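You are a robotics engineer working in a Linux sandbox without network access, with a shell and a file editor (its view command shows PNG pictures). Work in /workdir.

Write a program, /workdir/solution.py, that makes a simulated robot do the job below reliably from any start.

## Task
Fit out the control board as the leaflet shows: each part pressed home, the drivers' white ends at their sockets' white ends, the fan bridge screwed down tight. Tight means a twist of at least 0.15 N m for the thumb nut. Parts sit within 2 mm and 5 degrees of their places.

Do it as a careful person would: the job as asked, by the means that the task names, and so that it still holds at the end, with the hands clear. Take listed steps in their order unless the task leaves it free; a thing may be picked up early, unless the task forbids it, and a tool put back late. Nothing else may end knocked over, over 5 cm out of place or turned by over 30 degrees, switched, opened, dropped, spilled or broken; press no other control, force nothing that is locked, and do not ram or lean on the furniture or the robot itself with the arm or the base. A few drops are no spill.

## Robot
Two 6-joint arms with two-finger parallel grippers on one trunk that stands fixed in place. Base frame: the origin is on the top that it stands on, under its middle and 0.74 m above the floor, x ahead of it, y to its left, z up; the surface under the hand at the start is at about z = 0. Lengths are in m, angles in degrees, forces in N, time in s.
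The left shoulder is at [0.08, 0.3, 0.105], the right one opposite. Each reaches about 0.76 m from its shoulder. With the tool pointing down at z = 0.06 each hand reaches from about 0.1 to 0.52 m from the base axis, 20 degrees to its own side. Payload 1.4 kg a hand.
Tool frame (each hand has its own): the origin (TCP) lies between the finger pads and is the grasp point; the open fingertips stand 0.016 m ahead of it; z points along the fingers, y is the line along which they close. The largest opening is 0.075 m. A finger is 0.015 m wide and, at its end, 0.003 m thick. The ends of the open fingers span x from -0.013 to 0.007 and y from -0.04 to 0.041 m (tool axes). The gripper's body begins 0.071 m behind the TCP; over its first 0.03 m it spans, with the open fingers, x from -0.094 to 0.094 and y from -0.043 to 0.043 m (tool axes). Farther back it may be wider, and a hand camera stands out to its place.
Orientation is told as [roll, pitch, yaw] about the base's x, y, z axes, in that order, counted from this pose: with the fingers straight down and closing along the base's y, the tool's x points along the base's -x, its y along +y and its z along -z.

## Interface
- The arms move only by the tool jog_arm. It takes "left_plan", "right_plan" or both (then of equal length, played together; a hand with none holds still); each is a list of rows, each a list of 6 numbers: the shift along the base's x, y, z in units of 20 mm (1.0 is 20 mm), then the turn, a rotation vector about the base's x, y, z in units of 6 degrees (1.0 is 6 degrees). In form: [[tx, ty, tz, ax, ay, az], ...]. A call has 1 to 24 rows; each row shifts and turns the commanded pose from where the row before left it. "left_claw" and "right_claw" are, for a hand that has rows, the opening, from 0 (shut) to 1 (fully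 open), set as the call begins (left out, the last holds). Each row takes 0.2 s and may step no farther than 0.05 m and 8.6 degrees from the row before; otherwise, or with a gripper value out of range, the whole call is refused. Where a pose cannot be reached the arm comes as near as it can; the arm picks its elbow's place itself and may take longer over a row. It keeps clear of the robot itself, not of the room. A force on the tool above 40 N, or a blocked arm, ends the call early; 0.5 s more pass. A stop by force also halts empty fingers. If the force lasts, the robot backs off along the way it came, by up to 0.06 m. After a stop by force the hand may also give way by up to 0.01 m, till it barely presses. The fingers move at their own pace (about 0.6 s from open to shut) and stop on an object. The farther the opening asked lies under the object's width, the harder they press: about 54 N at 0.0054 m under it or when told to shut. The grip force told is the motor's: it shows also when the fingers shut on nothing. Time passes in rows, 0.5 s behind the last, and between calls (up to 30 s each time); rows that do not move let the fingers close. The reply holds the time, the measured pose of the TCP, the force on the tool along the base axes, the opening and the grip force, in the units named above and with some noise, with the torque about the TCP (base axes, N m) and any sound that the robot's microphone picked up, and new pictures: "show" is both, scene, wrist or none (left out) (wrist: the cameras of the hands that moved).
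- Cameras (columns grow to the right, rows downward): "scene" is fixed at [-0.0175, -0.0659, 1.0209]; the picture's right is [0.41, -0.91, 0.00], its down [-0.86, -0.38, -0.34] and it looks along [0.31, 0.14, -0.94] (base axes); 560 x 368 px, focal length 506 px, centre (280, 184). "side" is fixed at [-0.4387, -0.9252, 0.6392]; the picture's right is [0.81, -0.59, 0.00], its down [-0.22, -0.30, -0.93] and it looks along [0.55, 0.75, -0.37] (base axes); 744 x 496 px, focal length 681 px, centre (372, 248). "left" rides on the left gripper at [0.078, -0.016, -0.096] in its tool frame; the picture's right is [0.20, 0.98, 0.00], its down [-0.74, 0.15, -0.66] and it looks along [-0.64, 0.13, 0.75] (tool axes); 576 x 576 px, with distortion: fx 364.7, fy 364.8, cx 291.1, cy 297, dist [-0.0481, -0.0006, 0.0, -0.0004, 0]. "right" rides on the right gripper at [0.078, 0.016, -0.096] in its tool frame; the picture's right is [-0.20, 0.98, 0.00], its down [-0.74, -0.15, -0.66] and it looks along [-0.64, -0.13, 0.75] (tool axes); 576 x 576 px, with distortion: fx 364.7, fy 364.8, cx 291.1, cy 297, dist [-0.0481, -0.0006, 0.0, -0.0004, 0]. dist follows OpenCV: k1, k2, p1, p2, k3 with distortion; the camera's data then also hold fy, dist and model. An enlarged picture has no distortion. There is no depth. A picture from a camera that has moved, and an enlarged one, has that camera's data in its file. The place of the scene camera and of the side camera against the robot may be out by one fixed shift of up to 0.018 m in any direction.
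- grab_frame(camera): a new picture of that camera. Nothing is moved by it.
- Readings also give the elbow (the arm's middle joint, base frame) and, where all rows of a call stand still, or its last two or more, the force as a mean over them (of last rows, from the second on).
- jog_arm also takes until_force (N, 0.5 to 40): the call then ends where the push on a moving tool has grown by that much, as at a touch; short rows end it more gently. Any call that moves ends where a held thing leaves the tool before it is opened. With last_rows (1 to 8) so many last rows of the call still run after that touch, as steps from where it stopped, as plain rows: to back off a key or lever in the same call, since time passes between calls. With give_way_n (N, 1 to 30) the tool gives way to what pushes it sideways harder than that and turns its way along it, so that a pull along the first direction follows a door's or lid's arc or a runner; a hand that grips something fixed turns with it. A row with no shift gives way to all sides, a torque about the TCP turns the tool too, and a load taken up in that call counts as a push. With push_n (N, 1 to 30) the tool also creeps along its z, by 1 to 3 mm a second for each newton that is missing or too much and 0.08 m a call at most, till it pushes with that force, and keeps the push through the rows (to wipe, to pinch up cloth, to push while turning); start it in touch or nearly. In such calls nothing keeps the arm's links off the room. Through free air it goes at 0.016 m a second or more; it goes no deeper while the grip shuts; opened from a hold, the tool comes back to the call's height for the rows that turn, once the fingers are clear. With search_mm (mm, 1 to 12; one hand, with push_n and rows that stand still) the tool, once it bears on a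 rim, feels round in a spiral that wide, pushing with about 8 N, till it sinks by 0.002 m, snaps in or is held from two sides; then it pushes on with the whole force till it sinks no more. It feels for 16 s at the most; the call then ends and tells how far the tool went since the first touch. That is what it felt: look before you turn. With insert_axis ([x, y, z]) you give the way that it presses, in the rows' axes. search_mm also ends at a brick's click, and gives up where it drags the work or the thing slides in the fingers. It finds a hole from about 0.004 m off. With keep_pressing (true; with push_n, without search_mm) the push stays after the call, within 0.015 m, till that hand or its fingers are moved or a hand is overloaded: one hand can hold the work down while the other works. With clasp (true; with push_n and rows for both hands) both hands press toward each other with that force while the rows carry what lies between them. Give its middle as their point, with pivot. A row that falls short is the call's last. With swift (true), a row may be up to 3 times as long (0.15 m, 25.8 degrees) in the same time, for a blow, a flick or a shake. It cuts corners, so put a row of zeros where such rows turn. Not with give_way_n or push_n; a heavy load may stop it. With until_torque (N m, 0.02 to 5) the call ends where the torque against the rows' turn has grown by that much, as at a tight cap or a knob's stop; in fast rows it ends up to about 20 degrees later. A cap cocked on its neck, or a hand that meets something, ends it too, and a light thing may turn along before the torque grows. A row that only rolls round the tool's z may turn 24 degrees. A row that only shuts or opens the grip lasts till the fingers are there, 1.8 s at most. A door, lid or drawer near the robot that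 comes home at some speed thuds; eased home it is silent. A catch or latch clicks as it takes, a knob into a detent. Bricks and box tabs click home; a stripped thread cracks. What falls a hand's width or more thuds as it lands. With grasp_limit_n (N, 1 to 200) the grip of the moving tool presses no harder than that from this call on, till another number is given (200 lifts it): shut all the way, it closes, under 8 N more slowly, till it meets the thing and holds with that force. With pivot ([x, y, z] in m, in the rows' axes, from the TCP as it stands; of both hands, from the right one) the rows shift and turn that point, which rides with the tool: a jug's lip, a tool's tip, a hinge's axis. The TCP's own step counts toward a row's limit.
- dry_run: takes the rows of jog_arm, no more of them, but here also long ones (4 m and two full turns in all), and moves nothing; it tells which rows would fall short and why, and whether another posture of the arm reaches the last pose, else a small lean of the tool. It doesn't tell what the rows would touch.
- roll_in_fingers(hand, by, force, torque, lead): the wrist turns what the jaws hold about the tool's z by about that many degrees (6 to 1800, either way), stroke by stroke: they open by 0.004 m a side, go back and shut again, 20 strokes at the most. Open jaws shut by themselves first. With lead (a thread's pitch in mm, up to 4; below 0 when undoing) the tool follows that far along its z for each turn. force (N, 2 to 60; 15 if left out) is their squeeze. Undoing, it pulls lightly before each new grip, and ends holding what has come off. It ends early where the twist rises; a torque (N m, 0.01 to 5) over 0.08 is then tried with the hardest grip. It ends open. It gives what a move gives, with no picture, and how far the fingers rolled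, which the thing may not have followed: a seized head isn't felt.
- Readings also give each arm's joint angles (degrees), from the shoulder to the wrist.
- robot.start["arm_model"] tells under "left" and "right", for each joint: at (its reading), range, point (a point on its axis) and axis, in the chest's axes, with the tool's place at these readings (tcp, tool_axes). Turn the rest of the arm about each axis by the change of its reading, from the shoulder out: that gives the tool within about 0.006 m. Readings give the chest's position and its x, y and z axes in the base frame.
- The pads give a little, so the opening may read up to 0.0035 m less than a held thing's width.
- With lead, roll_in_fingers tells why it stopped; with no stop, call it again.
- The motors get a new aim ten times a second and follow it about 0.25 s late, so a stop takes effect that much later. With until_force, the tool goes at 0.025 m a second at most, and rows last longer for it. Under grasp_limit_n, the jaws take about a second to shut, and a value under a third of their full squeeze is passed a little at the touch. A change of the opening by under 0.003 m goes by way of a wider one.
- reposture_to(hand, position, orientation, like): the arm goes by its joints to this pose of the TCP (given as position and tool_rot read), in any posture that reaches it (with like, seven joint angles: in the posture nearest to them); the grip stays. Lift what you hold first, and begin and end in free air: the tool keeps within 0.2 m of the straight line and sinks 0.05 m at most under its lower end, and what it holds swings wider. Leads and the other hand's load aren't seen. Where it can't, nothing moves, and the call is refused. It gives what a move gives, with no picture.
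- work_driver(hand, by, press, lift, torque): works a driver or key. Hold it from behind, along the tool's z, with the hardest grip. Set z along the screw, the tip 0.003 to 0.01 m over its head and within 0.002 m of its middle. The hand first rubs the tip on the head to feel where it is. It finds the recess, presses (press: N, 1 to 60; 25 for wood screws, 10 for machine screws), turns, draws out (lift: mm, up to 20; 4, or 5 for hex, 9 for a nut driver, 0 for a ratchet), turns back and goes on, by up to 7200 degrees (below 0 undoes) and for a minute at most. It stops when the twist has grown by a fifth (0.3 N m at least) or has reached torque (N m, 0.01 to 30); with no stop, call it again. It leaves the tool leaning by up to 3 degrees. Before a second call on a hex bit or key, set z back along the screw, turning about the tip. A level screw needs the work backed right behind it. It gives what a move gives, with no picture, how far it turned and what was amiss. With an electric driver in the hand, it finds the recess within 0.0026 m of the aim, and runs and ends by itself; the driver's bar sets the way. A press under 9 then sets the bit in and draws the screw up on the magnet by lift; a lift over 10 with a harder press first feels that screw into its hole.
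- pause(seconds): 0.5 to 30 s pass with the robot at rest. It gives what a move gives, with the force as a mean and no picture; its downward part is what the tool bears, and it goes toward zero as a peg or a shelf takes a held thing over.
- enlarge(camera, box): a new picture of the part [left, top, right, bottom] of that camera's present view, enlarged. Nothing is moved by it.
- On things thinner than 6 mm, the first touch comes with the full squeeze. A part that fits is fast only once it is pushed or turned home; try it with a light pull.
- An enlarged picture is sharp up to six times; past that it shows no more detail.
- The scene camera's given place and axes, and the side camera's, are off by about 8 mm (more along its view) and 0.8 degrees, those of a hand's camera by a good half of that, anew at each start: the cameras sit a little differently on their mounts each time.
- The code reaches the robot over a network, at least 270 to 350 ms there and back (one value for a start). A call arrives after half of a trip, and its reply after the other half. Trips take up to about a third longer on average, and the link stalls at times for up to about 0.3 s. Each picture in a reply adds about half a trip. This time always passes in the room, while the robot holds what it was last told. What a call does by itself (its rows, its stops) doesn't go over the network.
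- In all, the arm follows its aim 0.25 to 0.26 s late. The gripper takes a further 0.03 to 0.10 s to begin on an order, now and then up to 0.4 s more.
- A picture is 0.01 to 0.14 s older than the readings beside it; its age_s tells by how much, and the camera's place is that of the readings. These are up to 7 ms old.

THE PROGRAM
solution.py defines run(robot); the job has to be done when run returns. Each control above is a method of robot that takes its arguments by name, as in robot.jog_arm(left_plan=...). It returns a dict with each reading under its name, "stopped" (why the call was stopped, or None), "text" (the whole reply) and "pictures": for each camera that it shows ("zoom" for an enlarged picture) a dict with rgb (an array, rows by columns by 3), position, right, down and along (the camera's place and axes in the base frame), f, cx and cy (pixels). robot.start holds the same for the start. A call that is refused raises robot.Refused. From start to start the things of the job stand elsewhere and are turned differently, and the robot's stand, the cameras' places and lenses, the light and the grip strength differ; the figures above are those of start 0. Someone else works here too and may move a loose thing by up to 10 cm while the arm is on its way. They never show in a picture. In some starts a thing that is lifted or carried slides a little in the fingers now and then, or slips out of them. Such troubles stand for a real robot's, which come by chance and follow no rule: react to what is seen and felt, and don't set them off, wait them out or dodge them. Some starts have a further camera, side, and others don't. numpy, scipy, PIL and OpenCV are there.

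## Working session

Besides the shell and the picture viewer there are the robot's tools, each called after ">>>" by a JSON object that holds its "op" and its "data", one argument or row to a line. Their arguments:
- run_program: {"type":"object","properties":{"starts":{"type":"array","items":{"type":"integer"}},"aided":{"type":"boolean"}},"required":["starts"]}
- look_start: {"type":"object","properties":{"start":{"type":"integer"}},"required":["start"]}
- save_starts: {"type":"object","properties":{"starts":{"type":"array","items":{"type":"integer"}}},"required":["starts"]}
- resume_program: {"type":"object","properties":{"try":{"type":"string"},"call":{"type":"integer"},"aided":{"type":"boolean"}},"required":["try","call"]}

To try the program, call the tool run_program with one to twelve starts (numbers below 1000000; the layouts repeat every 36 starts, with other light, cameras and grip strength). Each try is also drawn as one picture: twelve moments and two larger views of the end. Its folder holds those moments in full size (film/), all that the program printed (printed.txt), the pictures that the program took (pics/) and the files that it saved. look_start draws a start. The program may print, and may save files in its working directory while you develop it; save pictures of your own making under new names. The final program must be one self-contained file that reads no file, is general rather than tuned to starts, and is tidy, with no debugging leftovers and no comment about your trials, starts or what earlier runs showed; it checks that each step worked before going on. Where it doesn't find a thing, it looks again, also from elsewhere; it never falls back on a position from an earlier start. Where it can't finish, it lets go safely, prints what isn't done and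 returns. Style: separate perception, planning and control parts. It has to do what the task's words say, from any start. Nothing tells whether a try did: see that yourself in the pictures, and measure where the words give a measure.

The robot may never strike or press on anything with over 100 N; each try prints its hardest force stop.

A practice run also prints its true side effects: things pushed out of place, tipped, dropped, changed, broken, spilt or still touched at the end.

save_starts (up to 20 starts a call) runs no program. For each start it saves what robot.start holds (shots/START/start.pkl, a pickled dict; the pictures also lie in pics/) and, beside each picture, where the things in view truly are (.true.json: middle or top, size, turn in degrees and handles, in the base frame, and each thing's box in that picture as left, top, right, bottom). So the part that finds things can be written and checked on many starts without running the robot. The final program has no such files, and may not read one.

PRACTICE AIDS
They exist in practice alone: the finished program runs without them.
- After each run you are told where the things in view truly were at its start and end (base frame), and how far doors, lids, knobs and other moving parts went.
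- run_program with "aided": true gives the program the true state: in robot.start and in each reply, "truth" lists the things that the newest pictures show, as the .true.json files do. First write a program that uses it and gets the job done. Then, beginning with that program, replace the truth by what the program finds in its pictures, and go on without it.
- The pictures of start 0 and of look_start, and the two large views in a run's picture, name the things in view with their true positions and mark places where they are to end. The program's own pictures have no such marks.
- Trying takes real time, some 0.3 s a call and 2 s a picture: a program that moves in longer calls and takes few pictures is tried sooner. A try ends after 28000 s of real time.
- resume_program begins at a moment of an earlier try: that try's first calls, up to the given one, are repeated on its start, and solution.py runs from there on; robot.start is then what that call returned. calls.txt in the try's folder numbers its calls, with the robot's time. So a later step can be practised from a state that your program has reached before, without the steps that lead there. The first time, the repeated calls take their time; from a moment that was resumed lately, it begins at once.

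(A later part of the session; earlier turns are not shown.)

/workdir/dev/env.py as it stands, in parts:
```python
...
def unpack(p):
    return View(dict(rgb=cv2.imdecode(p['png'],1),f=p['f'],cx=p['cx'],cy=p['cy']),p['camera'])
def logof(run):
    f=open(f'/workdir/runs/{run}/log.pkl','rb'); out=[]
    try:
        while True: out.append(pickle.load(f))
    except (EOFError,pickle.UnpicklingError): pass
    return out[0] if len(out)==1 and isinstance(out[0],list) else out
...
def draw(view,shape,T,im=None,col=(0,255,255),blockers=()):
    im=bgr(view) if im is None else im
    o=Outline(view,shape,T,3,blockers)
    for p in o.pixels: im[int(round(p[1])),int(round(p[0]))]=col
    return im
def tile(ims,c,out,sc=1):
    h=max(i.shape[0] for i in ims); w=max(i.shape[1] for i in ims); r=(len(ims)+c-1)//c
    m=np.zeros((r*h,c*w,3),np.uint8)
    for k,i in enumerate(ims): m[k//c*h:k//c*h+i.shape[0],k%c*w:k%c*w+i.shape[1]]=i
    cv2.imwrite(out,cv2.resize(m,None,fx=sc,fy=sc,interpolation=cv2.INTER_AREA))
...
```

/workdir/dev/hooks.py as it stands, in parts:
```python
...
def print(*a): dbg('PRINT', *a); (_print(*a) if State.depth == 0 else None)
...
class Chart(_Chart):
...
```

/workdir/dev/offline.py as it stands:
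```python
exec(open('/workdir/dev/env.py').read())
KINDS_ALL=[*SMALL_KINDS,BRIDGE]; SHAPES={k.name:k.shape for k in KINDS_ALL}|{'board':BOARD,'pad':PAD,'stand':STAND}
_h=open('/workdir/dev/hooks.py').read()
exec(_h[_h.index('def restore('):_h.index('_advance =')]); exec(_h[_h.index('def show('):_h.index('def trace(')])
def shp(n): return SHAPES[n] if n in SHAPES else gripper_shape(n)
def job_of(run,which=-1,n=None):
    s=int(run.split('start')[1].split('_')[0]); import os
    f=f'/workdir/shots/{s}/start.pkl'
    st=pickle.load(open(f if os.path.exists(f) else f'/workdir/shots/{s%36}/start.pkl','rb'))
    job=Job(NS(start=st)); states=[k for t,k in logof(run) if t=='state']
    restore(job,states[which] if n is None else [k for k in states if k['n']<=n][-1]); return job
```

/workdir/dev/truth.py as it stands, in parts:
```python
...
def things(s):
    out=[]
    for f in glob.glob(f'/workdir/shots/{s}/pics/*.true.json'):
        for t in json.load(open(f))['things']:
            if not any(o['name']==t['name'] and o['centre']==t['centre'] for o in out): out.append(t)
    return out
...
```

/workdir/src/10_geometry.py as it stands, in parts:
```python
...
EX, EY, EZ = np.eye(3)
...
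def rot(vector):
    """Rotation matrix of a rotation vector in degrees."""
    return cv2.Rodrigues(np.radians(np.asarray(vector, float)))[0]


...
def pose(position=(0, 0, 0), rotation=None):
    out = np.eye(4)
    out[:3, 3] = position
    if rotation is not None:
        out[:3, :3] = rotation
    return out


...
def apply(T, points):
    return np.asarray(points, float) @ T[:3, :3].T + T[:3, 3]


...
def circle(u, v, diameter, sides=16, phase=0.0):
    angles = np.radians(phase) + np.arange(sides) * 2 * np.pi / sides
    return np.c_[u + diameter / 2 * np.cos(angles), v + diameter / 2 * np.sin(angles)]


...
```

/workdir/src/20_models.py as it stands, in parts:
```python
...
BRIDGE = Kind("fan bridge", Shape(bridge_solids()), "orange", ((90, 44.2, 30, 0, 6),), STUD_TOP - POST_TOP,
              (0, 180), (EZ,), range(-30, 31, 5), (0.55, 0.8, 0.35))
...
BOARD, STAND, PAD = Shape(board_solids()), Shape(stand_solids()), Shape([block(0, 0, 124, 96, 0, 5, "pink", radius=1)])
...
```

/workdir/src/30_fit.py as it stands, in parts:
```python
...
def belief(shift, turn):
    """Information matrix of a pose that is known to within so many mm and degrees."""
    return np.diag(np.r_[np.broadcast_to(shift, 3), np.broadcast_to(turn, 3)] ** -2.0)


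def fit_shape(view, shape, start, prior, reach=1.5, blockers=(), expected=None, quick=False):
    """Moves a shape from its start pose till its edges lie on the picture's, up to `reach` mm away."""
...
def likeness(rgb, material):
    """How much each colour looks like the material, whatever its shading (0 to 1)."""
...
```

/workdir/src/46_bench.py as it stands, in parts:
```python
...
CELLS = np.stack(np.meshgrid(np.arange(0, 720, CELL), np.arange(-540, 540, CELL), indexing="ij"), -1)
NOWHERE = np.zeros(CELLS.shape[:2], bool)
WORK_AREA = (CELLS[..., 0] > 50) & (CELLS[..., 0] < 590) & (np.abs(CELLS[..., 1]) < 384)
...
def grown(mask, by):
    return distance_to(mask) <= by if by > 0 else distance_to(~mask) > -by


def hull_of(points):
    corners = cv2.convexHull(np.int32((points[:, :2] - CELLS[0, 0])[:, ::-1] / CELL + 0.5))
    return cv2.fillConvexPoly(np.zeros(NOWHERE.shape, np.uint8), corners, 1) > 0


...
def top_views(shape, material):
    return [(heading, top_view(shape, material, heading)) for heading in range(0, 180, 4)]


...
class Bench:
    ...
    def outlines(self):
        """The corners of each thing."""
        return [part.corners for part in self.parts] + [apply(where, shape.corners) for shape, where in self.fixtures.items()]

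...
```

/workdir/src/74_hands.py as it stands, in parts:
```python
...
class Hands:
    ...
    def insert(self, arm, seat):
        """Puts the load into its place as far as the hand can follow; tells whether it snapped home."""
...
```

```bash
cd /workdir && cat > dev/t61.py <<'E'
import sys; sys.path.insert(0,'/workdir/dev')
from truth import *
rows=[]
for s in range(36):
    for t in things(s):
        if t['name'] in ('stepper driver','terminal plug','plug-in relay','thumb nut','fan bridge','blade fuse'):
            c=np.array(t['centre'])*1000
            rows.append((np.hypot(c[0]-60,abs(c[1])-300),np.hypot(c[0],c[1]),c[0],s,t['name'],c.round().tolist(),t['yaw'],t['tilt']))
print('near foot'); [print(round(r[0]),r[3:]) for r in sorted(rows)[:16]]
print('near trunk'); [print(round(r[1]),r[3:]) for r in sorted(rows,key=lambda r:r[1])[:8]]
print('far'); [print(r[3:]) for r in sorted(rows,key=lambda r:-r[2])[:26]]
print(len(rows)); print(things(5)[0])
E
python3 dev/t61.py; grep -n "identify\|chart\|survey" runs/021_start104/debug.txt | head -40 | cut -c1-170
```

```text
near foot
72 (5, 'terminal plug', [130.0, -317.0, 12.0], 84.0, 0)
87 (29, 'blade fuse', [146.0, -285.0, 2.0], 66.0, 87)
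100 (24, 'stepper driver', [139.0, 239.0, 12.0], -106.0, 180)
103 (8, 'blade fuse', [133.0, -227.0, 2.0], 119.0, 87)
114 (21, 'stepper driver', [157.0, 241.0, 12.0], 165.0, 0)
119 (19, 'stepper driver', [174.0, 265.0, 17.0], 52.0, 0)
120 (2, 'plug-in relay', [143.0, -214.0, 17.0], 30.0, 0)
124 (9, 'stepper driver', [167.0, 238.0, 12.0], 20.0, 0)
124 (10, 'stepper driver', [135.0, 201.0, 12.0], 78.0, 0)
125 (10, 'blade fuse', [130.0, -197.0, 2.0], 42.0, 87)
126 (32, 'terminal plug', [167.0, -233.0, 12.0], 41.0, 0)
133 (0, 'stepper driver', [182.0, 246.0, 12.0], 24.0, 0)
134 (16, 'thumb nut', [189.0, -336.0, 11.0], 174.0, 0)
135 (29, 'stepper driver', [179.0, 236.0, 12.0], -113.0, 0)
137 (19, 'stepper driver', [109.0, 172.0, 12.0], -59.0, 0)
138 (2, 'stepper driver', [97.0, 167.0, 12.0], 101.0, 0)
near trunk
114 (20, 'thumb nut', [81.0, -80.0, 11.0], 108.0, 0)
118 (4, 'terminal plug', [103.0, -58.0, 12.0], -161.0, 0)
120 (8, 'stepper driver', [113.0, 40.0, 12.0], -46.0, 0)
125 (23, 'blade fuse', [118.0, 40.0, 2.0], 169.0, 87)
134 (21, 'stepper driver', [134.0, -4.0, 12.0], -159.0, 0)
134 (26, 'blade fuse', [112.0, 74.0, 2.0], -33.0, 87)
135 (25, 'stepper driver', [72.0, 114.0, 12.0], -13.0, 0)
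136 (33, 'stepper driver', [131.0, 37.0, 12.0], -41.0, 0)
far
(5, 'fan bridge', [555.0, 233.0, 8.0], -173.0, 0)
(31, 'blade fuse', [547.0, -326.0, 2.0], -106.0, 87)
(18, 'blade fuse', [522.0, -257.0, 2.0], 106.0, 87)
(26, 'terminal plug', [522.0, -306.0, 12.0], -130.0, 0)
(33, 'thumb nut', [510.0, -277.0, 11.0], -8.0, 0)
(0, 'terminal plug', [501.0, -259.0, 12.0], 7.0, 0)
(11, 'terminal plug', [498.0, -195.0, 12.0], -152.0, 0)
(6, 'terminal plug', [493.0, -42.0, 12.0], -47.0, 0)
(34, 'terminal plug', [488.0, -148.0, 12.0], -132.0, 0)
(30, 'plug-in relay', [487.0, -274.0, 11.0], -138.0, 90)
(16, 'terminal plug', [484.0, -286.0, 12.0], -94.0, 0)
(32, 'blade fuse', [484.0, -46.0, 2.0], 79.0, 87)
(17, 'thumb nut', [480.0, -131.0, 11.0], -57.0, 0)
(4, 'plug-in relay', [479.0, -93.0, 17.0], 153.0, 0)
(34, 'fan bridge', [479.0, 159.0, 8.0], -91.0, 0)
(13, 'thumb nut', [478.0, 24.0, 11.0], 27.0, 0)
(3, 'terminal plug', [477.0, -263.0, 12.0], -100.0, 0)
(12, 'blade fuse', [477.0, 50.0, 2.0], 153.0, 87)
(15, 'blade fuse', [477.0, -175.0, 2.0], -72.0, 87)
(28, 'stepper driver', [477.0, 180.0, 12.0], -83.0, 0)
(20, 'terminal plug', [476.0, -44.0, 12.0], 82.0, 0)
(22, 'terminal plug', [476.0, -25.0, 12.0], -4.0, 0)
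(0, 'blade fuse', [474.0, -299.0, 2.0], -112.0, 87)
(31, 'plug-in relay', [473.0, -282.0, 17.0], -108.0, 0)
(14, 'plug-in relay', [472.0, -325.0, 17.0], 130.0, 0)
(27, 'blade fuse', [472.0, 44.0, 2.0], -102.0, 87)
432
{'name': 'fan bridge', 'centre': [0.555, 0.233, 0.008], 'size': [0.172, 0.044, 0.015], 'yaw': -173.0, 'tilt': 0, 'foot_top_z': [0.0, 0.015], 'box': [186, 277, 270, 330]}
2:  45  124  > survey 
3:  47  128   chart #1 [ 216. -108.  303.]
4:  48  128   identify #2 blue fuse@[481. -48.   4.] up[ 0.  -1.   0.1] ev 181 lead 74 sup 0.78 low 1.2
5:  49  128   identify #3 relay@[ 434. -118.   18.] up[0. 0. 1.] ev 290 lead 41 sup 0.91 low 1.1
6:  50  128   identify #4 relay@[465.  50.   8.] up[-0.3 -0.9 -0.1] ev 59 lead 2 sup 0.75 low -5.0
7:  51  128   identify #5 plug@[ 164. -232.   12.] up[ 0. -0.  1.] ev 127 lead 47 sup 0.93 low 0.9
8:  52  128   identify #6 red fuse@[ 320. -370.    3.] up[0.  0.2 1. ] ev 53 lead 11 sup 0.24 low -6.3
9:  53  128   identify #7 red fuse@[ 325. -206.    6.] up[-0.  -1.   0.1] ev 139 lead 51 sup 0.81 low 3.5
10:  54  128   identify #8 thumb nut@[ 205. -206.   11.] up[ 0. -0.  1.] ev 93 lead 57 sup 0.88 low -0.1
11:  57  155   chart #9 [ 88.  51. 305.]
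12:  58  155   identify #10 blue driver@[344. 136.  11.] up[0. 0. 1.] ev 439 lead 140 sup 0.92 low -0.5
13:  59  155   identify #11 blue driver@[257. 110.  11.] up[0. 0. 1.] ev 421 lead 130 sup 0.92 low -0.4
14:  60  155   identify #12 gold driver@[349.  57.  18.] up[ 0. -0.  1.] ev 341 lead 129 sup 0.88 low 6.8
15:  61  155   identify #13 thumb nut@[227.  18.  11.] up[0. 0. 1.] ev 95 lead 62 sup 0.88 low -0.1
16:  63  172   chart #14 [309. 206. 263.]
17:  65  176   chart #15 [230. 254. 218.]
18:  66  176   identify #16 blue driver@[262. 249.  17.] up[-0. -0.  1.] ev 330 lead 28 sup 0.81 low 5.6
19:  69  189   chart #17 [371.  27. 297.]
20:  70  189   identify #18 plug@[245. -30.   5.] up[-0. -1. -0.] ev 180 lead 56 sup 0.80 low -1.5
21:  72  196   chart #19 [211. 135. 215.]
22:  76  209   chart #20 [110. -46. 313.]
23:  78  214   chart #21 [ 462. -439.  283.]
24:  78  214  survey -> None missing [] fixtures ['board', 'stand'] 
27:  81  225    identify #22 blue driver@[344. 138.  11.] up[-0. -0.  1.] ev 434 lead 205 sup 0.90 low -0.3
57: 117  295    identify #34 blue driver@[258. 110.  11.] up[-0.  0.  1.] ev 423 lead 76 sup 0.85 low -0.1
86: 154  369    identify #46 blue driver@[264. 250.  16.] up[-0.  0.  1.] ev 369 lead 118 sup 0.88 low 4.4
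113: 182  425    identify #56 gold driver@[351.  58.  18.] up[ 0. -0.  1.] ev 333 lead 56 sup 0.88 low 6.5
167: 261  592    identify #75 gold driver@[ 144. -105.   11.] up[-0.  0.  1.] ev 332 lead 106 sup 0.87 low -0.4
195: 298  661    identify #86 blue fuse@[482. -45.   3.] up[ 0.  -1.   0.1] ev 154 lead 69 sup 0.77 low 0.5
203: 302  674    identify #87 blue fuse@[483. -46.   2.] up[ 0.  -1.   0.1] ev 159 lead 69 sup 0.82 low -0.3
211: 306  687    identify #88 blue fuse@[483. -47.   2.] up[0.  1.  0.1] ev 159 lead 69 sup 0.80 low -0.3
219: 310  699    identify #89 blue fuse@[482. -47.   2.] up[-0.  -1.   0.1] ev 157 lead 68 sup 0.80 low -0.0
227: 314  711    identify #90 blue fuse@[482. -47.   3.] up[0.  1.  0.1] ev 149 lead 50 sup 0.81 low 0.1
235: 318  723    identify #91 blue fuse@[482. -48.   2.] up[0.  1.  0.1] ev 160 lead 67 sup 0.78 low -0.7
243: 322  734    identify #92 blue fuse@[481. -46.   2.] up[0.  1.  0.1] ev 162 lead 78 sup 0.81 low -0.2
251: 326  746    identify #93 blue fuse@[482. -47.   2.] up[0.  1.  0.1] ev 154 lead 69 sup 0.84 low -0.5
259: 330  758    identify #94 blue fuse@[482. -47.   2.] up[0.  1.  0.1] ev 156 lead 69 sup 0.80 low -0.7
267: 334  770    identify #95 blue fuse@[482. -47.   1.] up[-0.   1.   0.1] ev 168 lead 73 sup 0.85 low -1.4
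275: 338  782    identify #96 blue fuse@[482. -47.   1.] up[0. 1. 0.] ev 159 lead 66 sup 0.79 low -0.8
283: 342  794    identify #97 blue fuse@[483. -47.   2.] up[ 0.  -1.   0.1] ev 166 lead 73 sup 0.84 low -0.4
```

```bash
cd /workdir && cat > dev/t62.py <<'E'
exec(open('/workdir/dev/offline.py').read())
ims=[];frees=[]
for r in ['021_start93','021_start83','021_start104','021_start77','019_start39','019_start54']:
    job=job_of(r,which=0); t=job.bench.terrain
    im=np.full(NOWHERE.shape+(3,),255,np.uint8); im[~t.shown]=(220,220,220); im[t.to_clutter<0]=(120,160,255); im[t.to_tall<0]=(60,60,200); im[(t.to_clutter<0)&~t.shown&(t.to_tall>=0)]=(200,150,120)
    for c in job.bench.outlines(): im[hull_of(c)&~grown(hull_of(c),-2)]=(0,120,0)
    for y in (-300,300): cv2.circle(im,(int((y+540)/2),30),25,(0,0,0))
    for x in range(100,700,100): im[x//2,::6]=0
    ims.append(im[::-1,::-1]); frees.append((t.free,t.shown,t.paper))
tile(ims,2,'tmp/a.png',1.0)
pickle.dump(frees,open('tmp/terrains.pkl','wb'))
E
python3 dev/t62.py; sed -n 120,185p src/20_models.py; cat src/45_parts.py
```

```text
    solids = [block(0, 0, 140, 96, 0, 5, "metal", radius=1)]
    for x, y, width, depth, top in ((-46, 24, 27, 16.5, 16), (0, 24, 24.3, 10.3, 13.5), (46, 24, 24.3, 10.3, 13.5),
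                                    (-26, -24, 23, 16.5, 15), (26, -24, 23, 16.5, 15)):
        solids += [block(x, y, width, depth, 5, top, "metal"), marking(rectangle(x, y, width - 8, depth - 8), 2, top, 1, "black")]
    return solids


@dataclass(eq=False)
class Kind:
    """A sort of part.

    Each of its `holds` is a pair of faces for the fingers: the heading of the line across them, their
    distance apart, their length, and their lower and upper edges. `pins` is how far the part goes into
    its place, `turns` are the turns about z that leave it the same, `rests` the axes that may point
    up when it is set down, and `leans` the angles from straight above at which it may be gripped.
    `leeway` tells how closely it has to be lined up with its place: shift, tilt and turn.
    """
    name: str
    shape: Shape
    colour: str
    holds: tuple
    pins: float
    turns: tuple = (0,)
    rests: tuple = (EZ, EX, -EX, EY, -EY)
    leans: range = range(-180, 180, 5)
    leeway: tuple = (0.3, 1.6, 1.2)


BLUE_DRIVER, GOLD_DRIVER = (Kind(f"{colour} driver", Shape(driver_solids(colour)), colour,
                                 ((0, 15.2, 19, 0, 14), (90, 20.4, 15, 0, 9)), 6) for colour in ("blue", "gold"))
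BLUE_FUSE, RED_FUSE = (Kind(f"{name} fuse", Shape(fuse_solids(colour)), colour, ((0, 19.1, 4.6, 0, 12.4), (90, 4.9, 18, 0, 12.4)),
                            6.5, (0, 180), (EY, -EY)) for name, colour in (("blue", "sky"), ("red", "red")))
RELAY = Kind("relay", Shape(relay_solids()), "yellow", ((0, 22.6, 14, 0, 25), (90, 15.2, 21, 0, 25)), 9)
PLUG = Kind("plug", Shape(plug_solids()), "green", ((0, 17.1, 11.5, 0, 15), (90, 12.4, 16, 0, 15)), 7.9)
BRIDGE = Kind("fan bridge", Shape(bridge_solids()), "orange", ((90, 44.2, 30, 0, 6),), STUD_TOP - POST_TOP,
              (0, 180), (EZ,), range(-30, 31, 5), (0.55, 0.8, 0.35))
NUT = Kind("thumb nut", Shape(nut_solids(), 0.72), None, ((90, 22.8, 4, 10.5, 21.5), (90, 11.6, 4, 0, 10.4)), STUD_TOP - POST_TOP - PLATE,
           tuple(range(0, 360, 15)), (EZ, EX, -EX), range(-180, 180, 10), (0.3, 1.6, 9))
SMALL_KINDS = (BLUE_DRIVER, GOLD_DRIVER, RELAY, PLUG, BLUE_FUSE, RED_FUSE, NUT)
BOARD, STAND, PAD = Shape(board_solids()), Shape(stand_solids()), Shape([block(0, 0, 124, 96, 0, 5, "pink", radius=1)])

# The leaflet's steps in their order: what goes where on the board.
STEPS = (
    [(f"driver {name}", kind, (x, BACK_ROW, 8.5)) for name, kind, x in
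     zip(("X", "Y", "Z", "FEED"), 3 * [BLUE_DRIVER] + [GOLD_DRIVER], DRIVER_X)],
    [("15 A fuse", BLUE_FUSE, (FUSE_X[0], FRONT_ROW, 10)), ("10 A fuse", RED_FUSE, (FUSE_X[1], FRONT_ROW, 10))],
    [("relay", RELAY, (RELAY_X, FRONT_ROW, 11))] + [(f"{name} plug", PLUG, (x, FRONT_ROW, 10)) for name, x in zip(("BED", "HEAD"), PLUG_X)],
    [("fan bridge", BRIDGE, (0, BACK_ROW, POST_TOP))],
    [(f"{name} nut", NUT, (x, BACK_ROW, POST_TOP + PLATE)) for name, x in zip(("left", "right"), POST_X)],
)

# Sections of a finger in the tool's frame: z, back and front x, inner and outer y beyond half the opening.
FINGER = np.array([(16, -6.1, 4.5, 0, 1.8), (14.5, -6.3, 6.2, 0, 2.65), (3.15, -16.9, 5.7, 0.1, 5.06),
                   (-10.7, -28.8, 5.8, 0.75, 7.44), (-27, -44.1, 7.4, 1.8, 12.2), (-47, -76, 7.3, 3.0, 20.5),
                   (-52, -94, 7.3, 3.2, 21.8), (-69, -94, 7.3, 3.2, 21.8)])
FULL_OPENING = 75.0


@lru_cache(maxsize=None)
def gripper_shape(opening):
    solids = [block(-44, 0, 100, 90, -90, -69, "black")]
    for side in (-1, 1):
        sections = [[(x, side * (opening / 2 + y)) for x, y in ((back, inner), (front, inner), (front, outer), (back, outer))]
                    for _, back, front, inner, outer in FINGER]
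        solids += [Solid(sections[i], 2, FINGER[i, 0], FINGER[i + 1, 0], "black", ending=sections[i + 1]) for i in range(len(FINGER) - 1)]
    return Shape(solids)


# ======================================================================================
# Perception: the parts and what else lies about
# ======================================================================================

@dataclass(eq=False)
class Part:
    """A part as last seen; `covariance` tells how sure its pose is, `rests` how it has been set down so far."""
    kind: Kind
    pose: np.ndarray
    covariance: np.ndarray
    home: bool = False
    setbacks: int = 0
    rests: tuple = ()

    @property
    def middle(self):
        return apply(self.pose, self.kind.shape.centre)

    @property
    def corners(self):
        return apply(self.pose, self.kind.shape.corners)


@dataclass
class Sighting:
    """A part fitted to pictures, the evidence for it, and the least share of its edges that they show."""
    part: Part
    evidence: float
    support: float


def like_poses(kind, where):
    return np.array([where @ pose(rotation=rot(EZ * turn)) for turn in kind.turns])


def offset_from(kind, where, wanted):
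    """How a part's pose differs from a wanted one, whichever way round it may be: shift and turn."""
    return min((difference(where, each) for each in like_poses(kind, wanted)), key=lambda step: np.linalg.norm(step[3:]))


def loosened(covariance, shift, turn):
    return covariance + np.linalg.inv(belief(shift, turn))


def rotations_of(kind):
    ups = (EZ,) if kind is BRIDGE else (EZ, -EZ, EX) if kind is NUT else (EZ, -EZ, EX, -EX, EY, -EY)
    span = kind.turns[1] if len(kind.turns) > 1 else 360
    step = min(15, 260 / kind.shape.reach)
    return [rot(EZ * heading) @ rot_between(up, EZ) for up in ups
            for heading in np.arange(0, span if up[2] else 360, step)]


def track(view, kind, expected, prior, blockers, radius=9.0):
    """Fits a part that is about where it is expected, and searches round there if it fits badly."""
    fit = fit_shape(view, kind.shape, expected, prior, 3.0, blockers)
    if fit.support < 0.65 and radius:
        rotations = [rot(turn) @ expected[:3, :3] for turn in (np.zeros(3), *(10 * np.eye(3)), *(-10 * np.eye(3)))]
        for start in search_shape(view, kind.shape, kind.colour, apply(expected, kind.shape.centre), rotations, radius, blockers):
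            other = fit_shape(view, kind.shape, start, prior / 6, 2.5, blockers, expected=expected)
            fit = other if other.evidence > fit.evidence + 10 else fit
    return fit


def fit_in_views(views, kind, start, radius):
    """Fits a part in several views (view, blockers) in turn; in the first it may lie `radius` from its start."""
    where, covariance, evidence, support = start, np.linalg.inv(belief(8, 8)), 0.0, []
    for view, blockers in views:
        fit = track(view, kind, where, np.linalg.inv(covariance), blockers, radius)
        where, covariance, radius = fit.pose, loosened(np.linalg.inv(fit.information), 1.2, 0.5), 7.0
        evidence += fit.evidence + COLOUR_WEIGHT * colour_evidence(view, kind, where, blockers)
        support.append(fit.support)
    return Sighting(Part(kind, where, covariance), evidence, min(support))


def identify(views, kinds, centre, radius=12.0, guess=None):
    """The parts of these kinds that may lie round a point, the likeliest first."""
    found = [fit_in_views(views, guess.kind, guess.pose, radius)] if guess else []
    for kind, first in itertools.product(kinds, range(len(views))[-2:]):
        ordered = views[first:] + views[:first]
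        view, blockers = ordered[0]
        starts = search_shape(view, kind.shape, kind.colour, centre, rotations_of(kind), radius, blockers, keep=6)
        found += [fit_in_views(ordered, kind, start, 0) for start in starts]
    if found:
        best = max(found, key=lambda sighting: sighting.evidence).part
        turned = [rot(axis * turn) for axis in np.eye(3) for turn in (180, -18, 18)] if len(best.kind.rests) > 1 else []
        shape = best.kind.shape
        middle = pose((*shape.corners[shape.corners[:, 2] == shape.corners[:, 2].max(), :2].mean(0), shape.centre[2]))
        found += [fit_in_views(views, best.kind, best.pose @ middle @ pose(rotation=turn) @ inv(middle), 7) for turn in turned]
    return sorted(found, key=lambda sighting: -sighting.evidence)


def lead_of(sightings):
    """By how much evidence the first sighting beats the best that is turned otherwise."""
    best = sightings[0]
    rivals = [other.evidence for other in sightings
              if np.linalg.norm(offset_from(best.part.kind, other.part.pose, best.part.pose)[3:]) > 30]
    return best.evidence - max(rivals, default=0.0)


def find_in_seat(view, kind, seat, blockers):
    """Fits a part that stands in its place, home or not; if it fits badly, it may be cocked."""
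    starts = [shifted(seat, EZ * share * kind.pins) for share in (0, 0.4, 0.8)]
    fits = [fit_shape(view, kind.shape, start, belief((0.5, 0.5, 3), 3), 2.5, blockers) for start in starts]
    if max(fit.support for fit in fits) < 0.7:
        for start, axis in itertools.product(starts[1:], (EX, -EX, EY, -EY)):
            cocked = start @ pose(-EZ * kind.pins, rot(axis * min(14, 180 / kind.shape.reach))) @ pose(EZ * kind.pins)
            fits.append(fit_shape(view, kind.shape, cocked, belief((1, 1, 2), 6), 2.5, blockers))
    return max(fits, key=lambda fit: fit.evidence)
```

View /workdir/tmp/a.png

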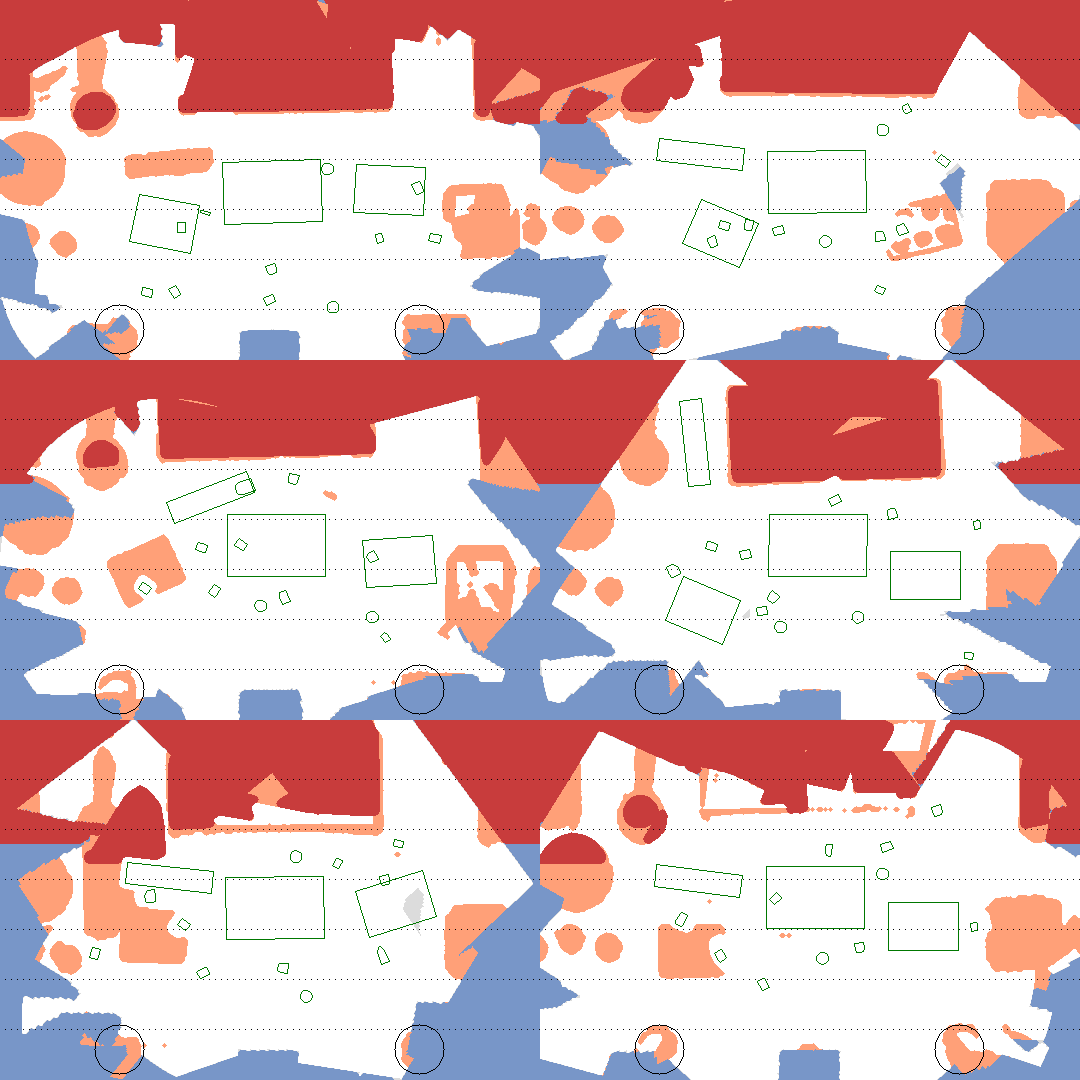

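```bash
cd /workdir && grep -n "survey\|chart" runs/021_start93/debug.txt | cut -c1-150 | head -60 | awk '{printf "%s | ", $0} END {print ""}' | cut -c1-2500; sed -n 1,75p src/30_fit.py; cat > dev/t63.py <<'E'
exec(open('/workdir/dev/offline.py').read())
def charts_of(run,last=14):
    out=[]
    for t,k in logof(run):
        if t=='fit' and k['caller']=='chart': out.append(Chart(unpack(k['view']),[(shp(n),w) for n,w in k['blockers']]))
        if t=='state' or len(out)>=last: break
    return out
E
cat > dev/t64.py <<'E'
exec(open('/workdir/dev/t63.py').read())
ims=[]
for run,shape,mat in [('021_start104',PAD,'pink'),('019_start39',PAD,'pink'),('019_start54',PAD,'pink'),('021_start83',STAND,'metal'),('021_start93',BRIDGE.shape,'orange')]:
    charts=charts_of(run)
    alike = [chart.pale & ~chart.paper if mat == "metal" else likeness(chart.image, mat) * chart.shown for chart in charts]
    layer = np.float32(np.sum(alike, axis=0) / np.maximum(np.sum([chart.shown for chart in charts], axis=0), 1))
    options=[]
    for heading, pattern in top_views(shape, mat):
        scores = cv2.filter2D(layer[::2,::2], -1, pattern, borderType=cv2.BORDER_CONSTANT) * WORK_AREA[::2, ::2]
        options.append((scores.max(), heading, CELLS[::2, ::2][np.unravel_index(scores.argmax(), scores.shape)]))
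    score, heading, middle = max(options, key=lambda option: option[0])
    starts = [pose((*middle, 0), rot(EZ * (heading + turn))) for turn in (0, 180)]
    footprint = hull_of(apply(starts[0], shape.corners))
    cover=[np.sum(c.shown&footprint)/footprint.sum() for c in charts]; chart=charts[np.argmax(cover)]
    fits = [fit_shape(chart.view, shape, start, belief((8, 8, 1), (0.4, 0.4, 5)), 8, chart.blockers) for start in starts]
    print(run,mat,len(charts),score,heading,middle,np.round(cover,2),[(round(f.support,2),round(f.evidence)) for f in fits], np.median(chart.image[footprint],0))
    ims.append(draw(chart.view,shape,fits[0].pose)); ims.append(cv2.resize(np.uint8(np.dstack([layer*255]*3))[::-1,::-1],(576,384)))
tile(ims,4,'tmp/a.png',0.55)
E
python3 dev/t64.py
```

```text
2:  43  121  > survey  | 3:  45  124   chart #1 [ 218. -111.  307.] | 7:  51  140   chart #5 [138.  66. 313.] | 16:  61  166   chart #14 [232. 346. 298.] | 20:  66  179   chart #18 [371.  59. 298.] | 22:  70  191   chart #20 [127. 219. 198.] | 23:  72  195   chart #21 [178. 295. 194.] | 24:  74  201   chart #22 [307. 289. 258.] | 25:  77  211   chart #23 [235. -80. 223.] | 27:  80  217   chart #25 [ 395. -121.  267.] | 29:  83  224   chart #27 [ 144. -278.  214.] | 30:  85  230   chart #28 [ 470. -388.  244.] | 31:  87  234   chart #29 [ 227. -225.  299.] | 32:  90  243   chart #30 [412.  16. 307.] | 33:  92  249   chart #31 [131. 268. 243.] | 34:  94  253   chart #32 [ 26.  97. 306.] | 35:  96  259   chart #33 [338. 163. 262.] | 36:  99  268   chart #34 [113. -46. 317.] | 37: 101  272   chart #35 [ 287. -220.  281.] | 38: 103  277   chart #36 [ 250. -157.  278.] | 39: 106  284   chart #37 [166. 156. 287.] | 40: 108  289   chart #38 [305. 210. 289.] | 41: 110  294   chart #39 [135. 359. 212.]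 | 42: 112  299   chart #40 [ 48. 207. 204.] | 43: 115  308   chart #41 [302. -68. 267.] | 44: 117  314   chart #42 [ 193. -326.  219.] | 45: 119  317   chart #43 [ 294. -352.  265.] | 46: 121  323   chart #44 [ 108. -115.  302.] | 47: 121  323  survey -> None missing ['fan bridge'] fixtures ['board', 'stand', 'pad']  | 212: 339  770   > survey [149.07  77.49  50.4 ] (blue fuse) | 213: 341  774    chart #104 [ 61. 170. 292.] | 215: 342  774   survey -> None missing ['fan bridge'] fixtures ['board', 'stand', 'pad']  | 553: 839 1777   > survey [361.6   -4.74  46.6 ] (fan bridge) | 554: 841 1781    chart #257 [293.  23. 313.] | 555: 845 1793    chart #258 [ 455. -141.  295.] | 556: 847 1798    chart #259 [ 219. -243.  270.] | 557: 849 1802    chart #260 [ 259. -303.  299.] | 558: 851 1808    chart #261 [  10. -249.  192.] | 559: 854 1818    chart #262 [193.   2. 295.] | 560: 856 1823    chart #263 [351. 161. 290.] | 561: 858 1827    chart #264 [284. 244. 210.] | 562: 860 1833    chart #265 [302.  16. 241.] | 563: 862 1836    chart #266 [354.  83. 285.] | 564: 865 1845    chart #267 [ 209. -132.  299.] | 565: 867 1850    chart #268 [ 410. -329.  315.] | 566: 869 1855    chart #269 [ 143. -279.  215.] | 567: 872 1861    chart #270 [145. 293. 239.] | 568: 874 1867    chart #271 [357. 266. 295.] | 569: 876 1873    chart #272 [ 31. 180. 240.] | 570: 878 1877    chart #273 [165. 209. 169.] | 571: 881 1886    chart #274 [332. -81. 282.] | 572: 884 1896    chart #275 [302. -15. 2


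# ======================================================================================
# Perception: pictures and fitting shapes to them
# ======================================================================================

COLOUR_WEIGHT = 0.3


class View:
    """An undistorted picture and the pose of the camera that took it."""

    def __init__(self, picture, camera):
        self.rgb = picture["rgb"].astype(np.float32)
        self.f, self.centre = float(picture["f"]), np.array([picture["cx"], picture["cy"]], float) - 0.5
        self.camera = camera
        self.size = np.array(self.rgb.shape[1::-1])
        self._blurred = {}

    def blurred(self, sigma):
        if sigma not in self._blurred:
            self._blurred[sigma] = cv2.GaussianBlur(self.rgb, (0, 0), sigma)
        return self._blurred[sigma]

    def pixels(self, points):
        local = apply(inv(self.camera), points)
        return self.centre + self.f * local[..., :2] / np.maximum(local[..., 2:], 1.0)

    def depth(self, point):
        return float(apply(inv(self.camera), point)[2])

    def slopes(self, pixels):
        return (pixels - self.centre) / self.f

    def rays(self, pixels):
        slopes = self.slopes(np.asarray(pixels, float))
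        return np.concatenate([slopes, np.ones_like(slopes[..., :1])], -1) @ self.camera[:3, :3].T

    def on_level(self, pixels, height):
        rays = self.rays(pixels)
        return self.camera[:3, 3] + rays * (height - self.camera[2, 3]) / np.minimum(rays[..., 2:], -1e-3)

    def contains(self, pixels, margin=0.0):
        return np.all((pixels >= margin) & (pixels <= self.size - 1 - margin), axis=-1)

    def hidden(self, pixels, depths, blockers):
        """Which pixels show one of the blockers (shape, pose) in front of these depths."""
        out = np.zeros(len(pixels), bool)
        for shape, where in blockers:
            out |= shape.cast(inv(self.camera) @ where, self.slopes(pixels))[1] < depths
        return out


def camera_pose(picture):
    axes = np.column_stack([picture[k] for k in ("right", "down", "along")])
    return pose(np.array(picture["position"]) * 1000, Rotation.from_matrix(axes).as_matrix())


def sample(image, pixels):
    pixels = pixels.astype(np.float32)
    return cv2.remap(image, pixels[..., 0], pixels[..., 1], cv2.INTER_LINEAR, borderMode=cv2.BORDER_REPLICATE)


class Outline:
    """Points on the edges of a shape that a view shows, and the materials on either side."""

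    def __init__(self, view, shape, where, spacing, blockers=(), coarse=False):
        in_camera = inv(view.camera) @ where
        eye = inv(in_camera)[:3, 3]
        facing = (shape.face_normals @ eye > shape.face_offsets)[shape.edge_faces]
        shown = np.where(shape.smooth, facing[:, 0] != facing[:, 1], facing.any(1))
        shown = np.where(shape.decal, facing[:, 1], shown) & ~(shape.fine & coarse)
        ends = view.pixels(apply(where, shape.ends))
        shown &= (ends.max(1) > 0).all(1) & (ends.min(1) < view.size).all(1)
        along = ends[:, 1] - ends[:, 0]
021_start104 pink 8 0.31215522 44 [ 240. -380.] [0.17 0.   0.   0.   0.   0.   0.16 0.88] [(0.27, -69), (0.27, -68)] [172.27  91.69  94.91]
019_start39 pink 6 0.45422465 148 [ 284. -380.] [0.02 0.75 0.15 0.   0.   0.  ] [(0.07, -120), (0.08, -119)] [123.55  54.48  48.6 ]
019_start54 pink 14 0.2289703 32 [ 288. -380.] [0.39 0.   0.   0.   0.   0.04 0.98 0.41 0.   0.   0.   0.07 0.85 0.03] [(0.13, -120), (0.13, -121)] [129.13  47.16  46.57]
021_start83 metal 7 0.36795998 100 [ 268. -220.] [0.99 0.3  0.55 0.   0.   0.   0.  ] [(0.94, 490), (0.67, 161)] [117.76 119.16 118.44]
021_start93 orange 14 0.31400457 92 [392. 200.] [0.   0.68 0.72 0.95 0.   0.   0.21 0.   0.   0.   0.   0.   0.53 0.95] [(0.86, 527), (0.88, 537)] [151.51 128.39 120.51]
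```

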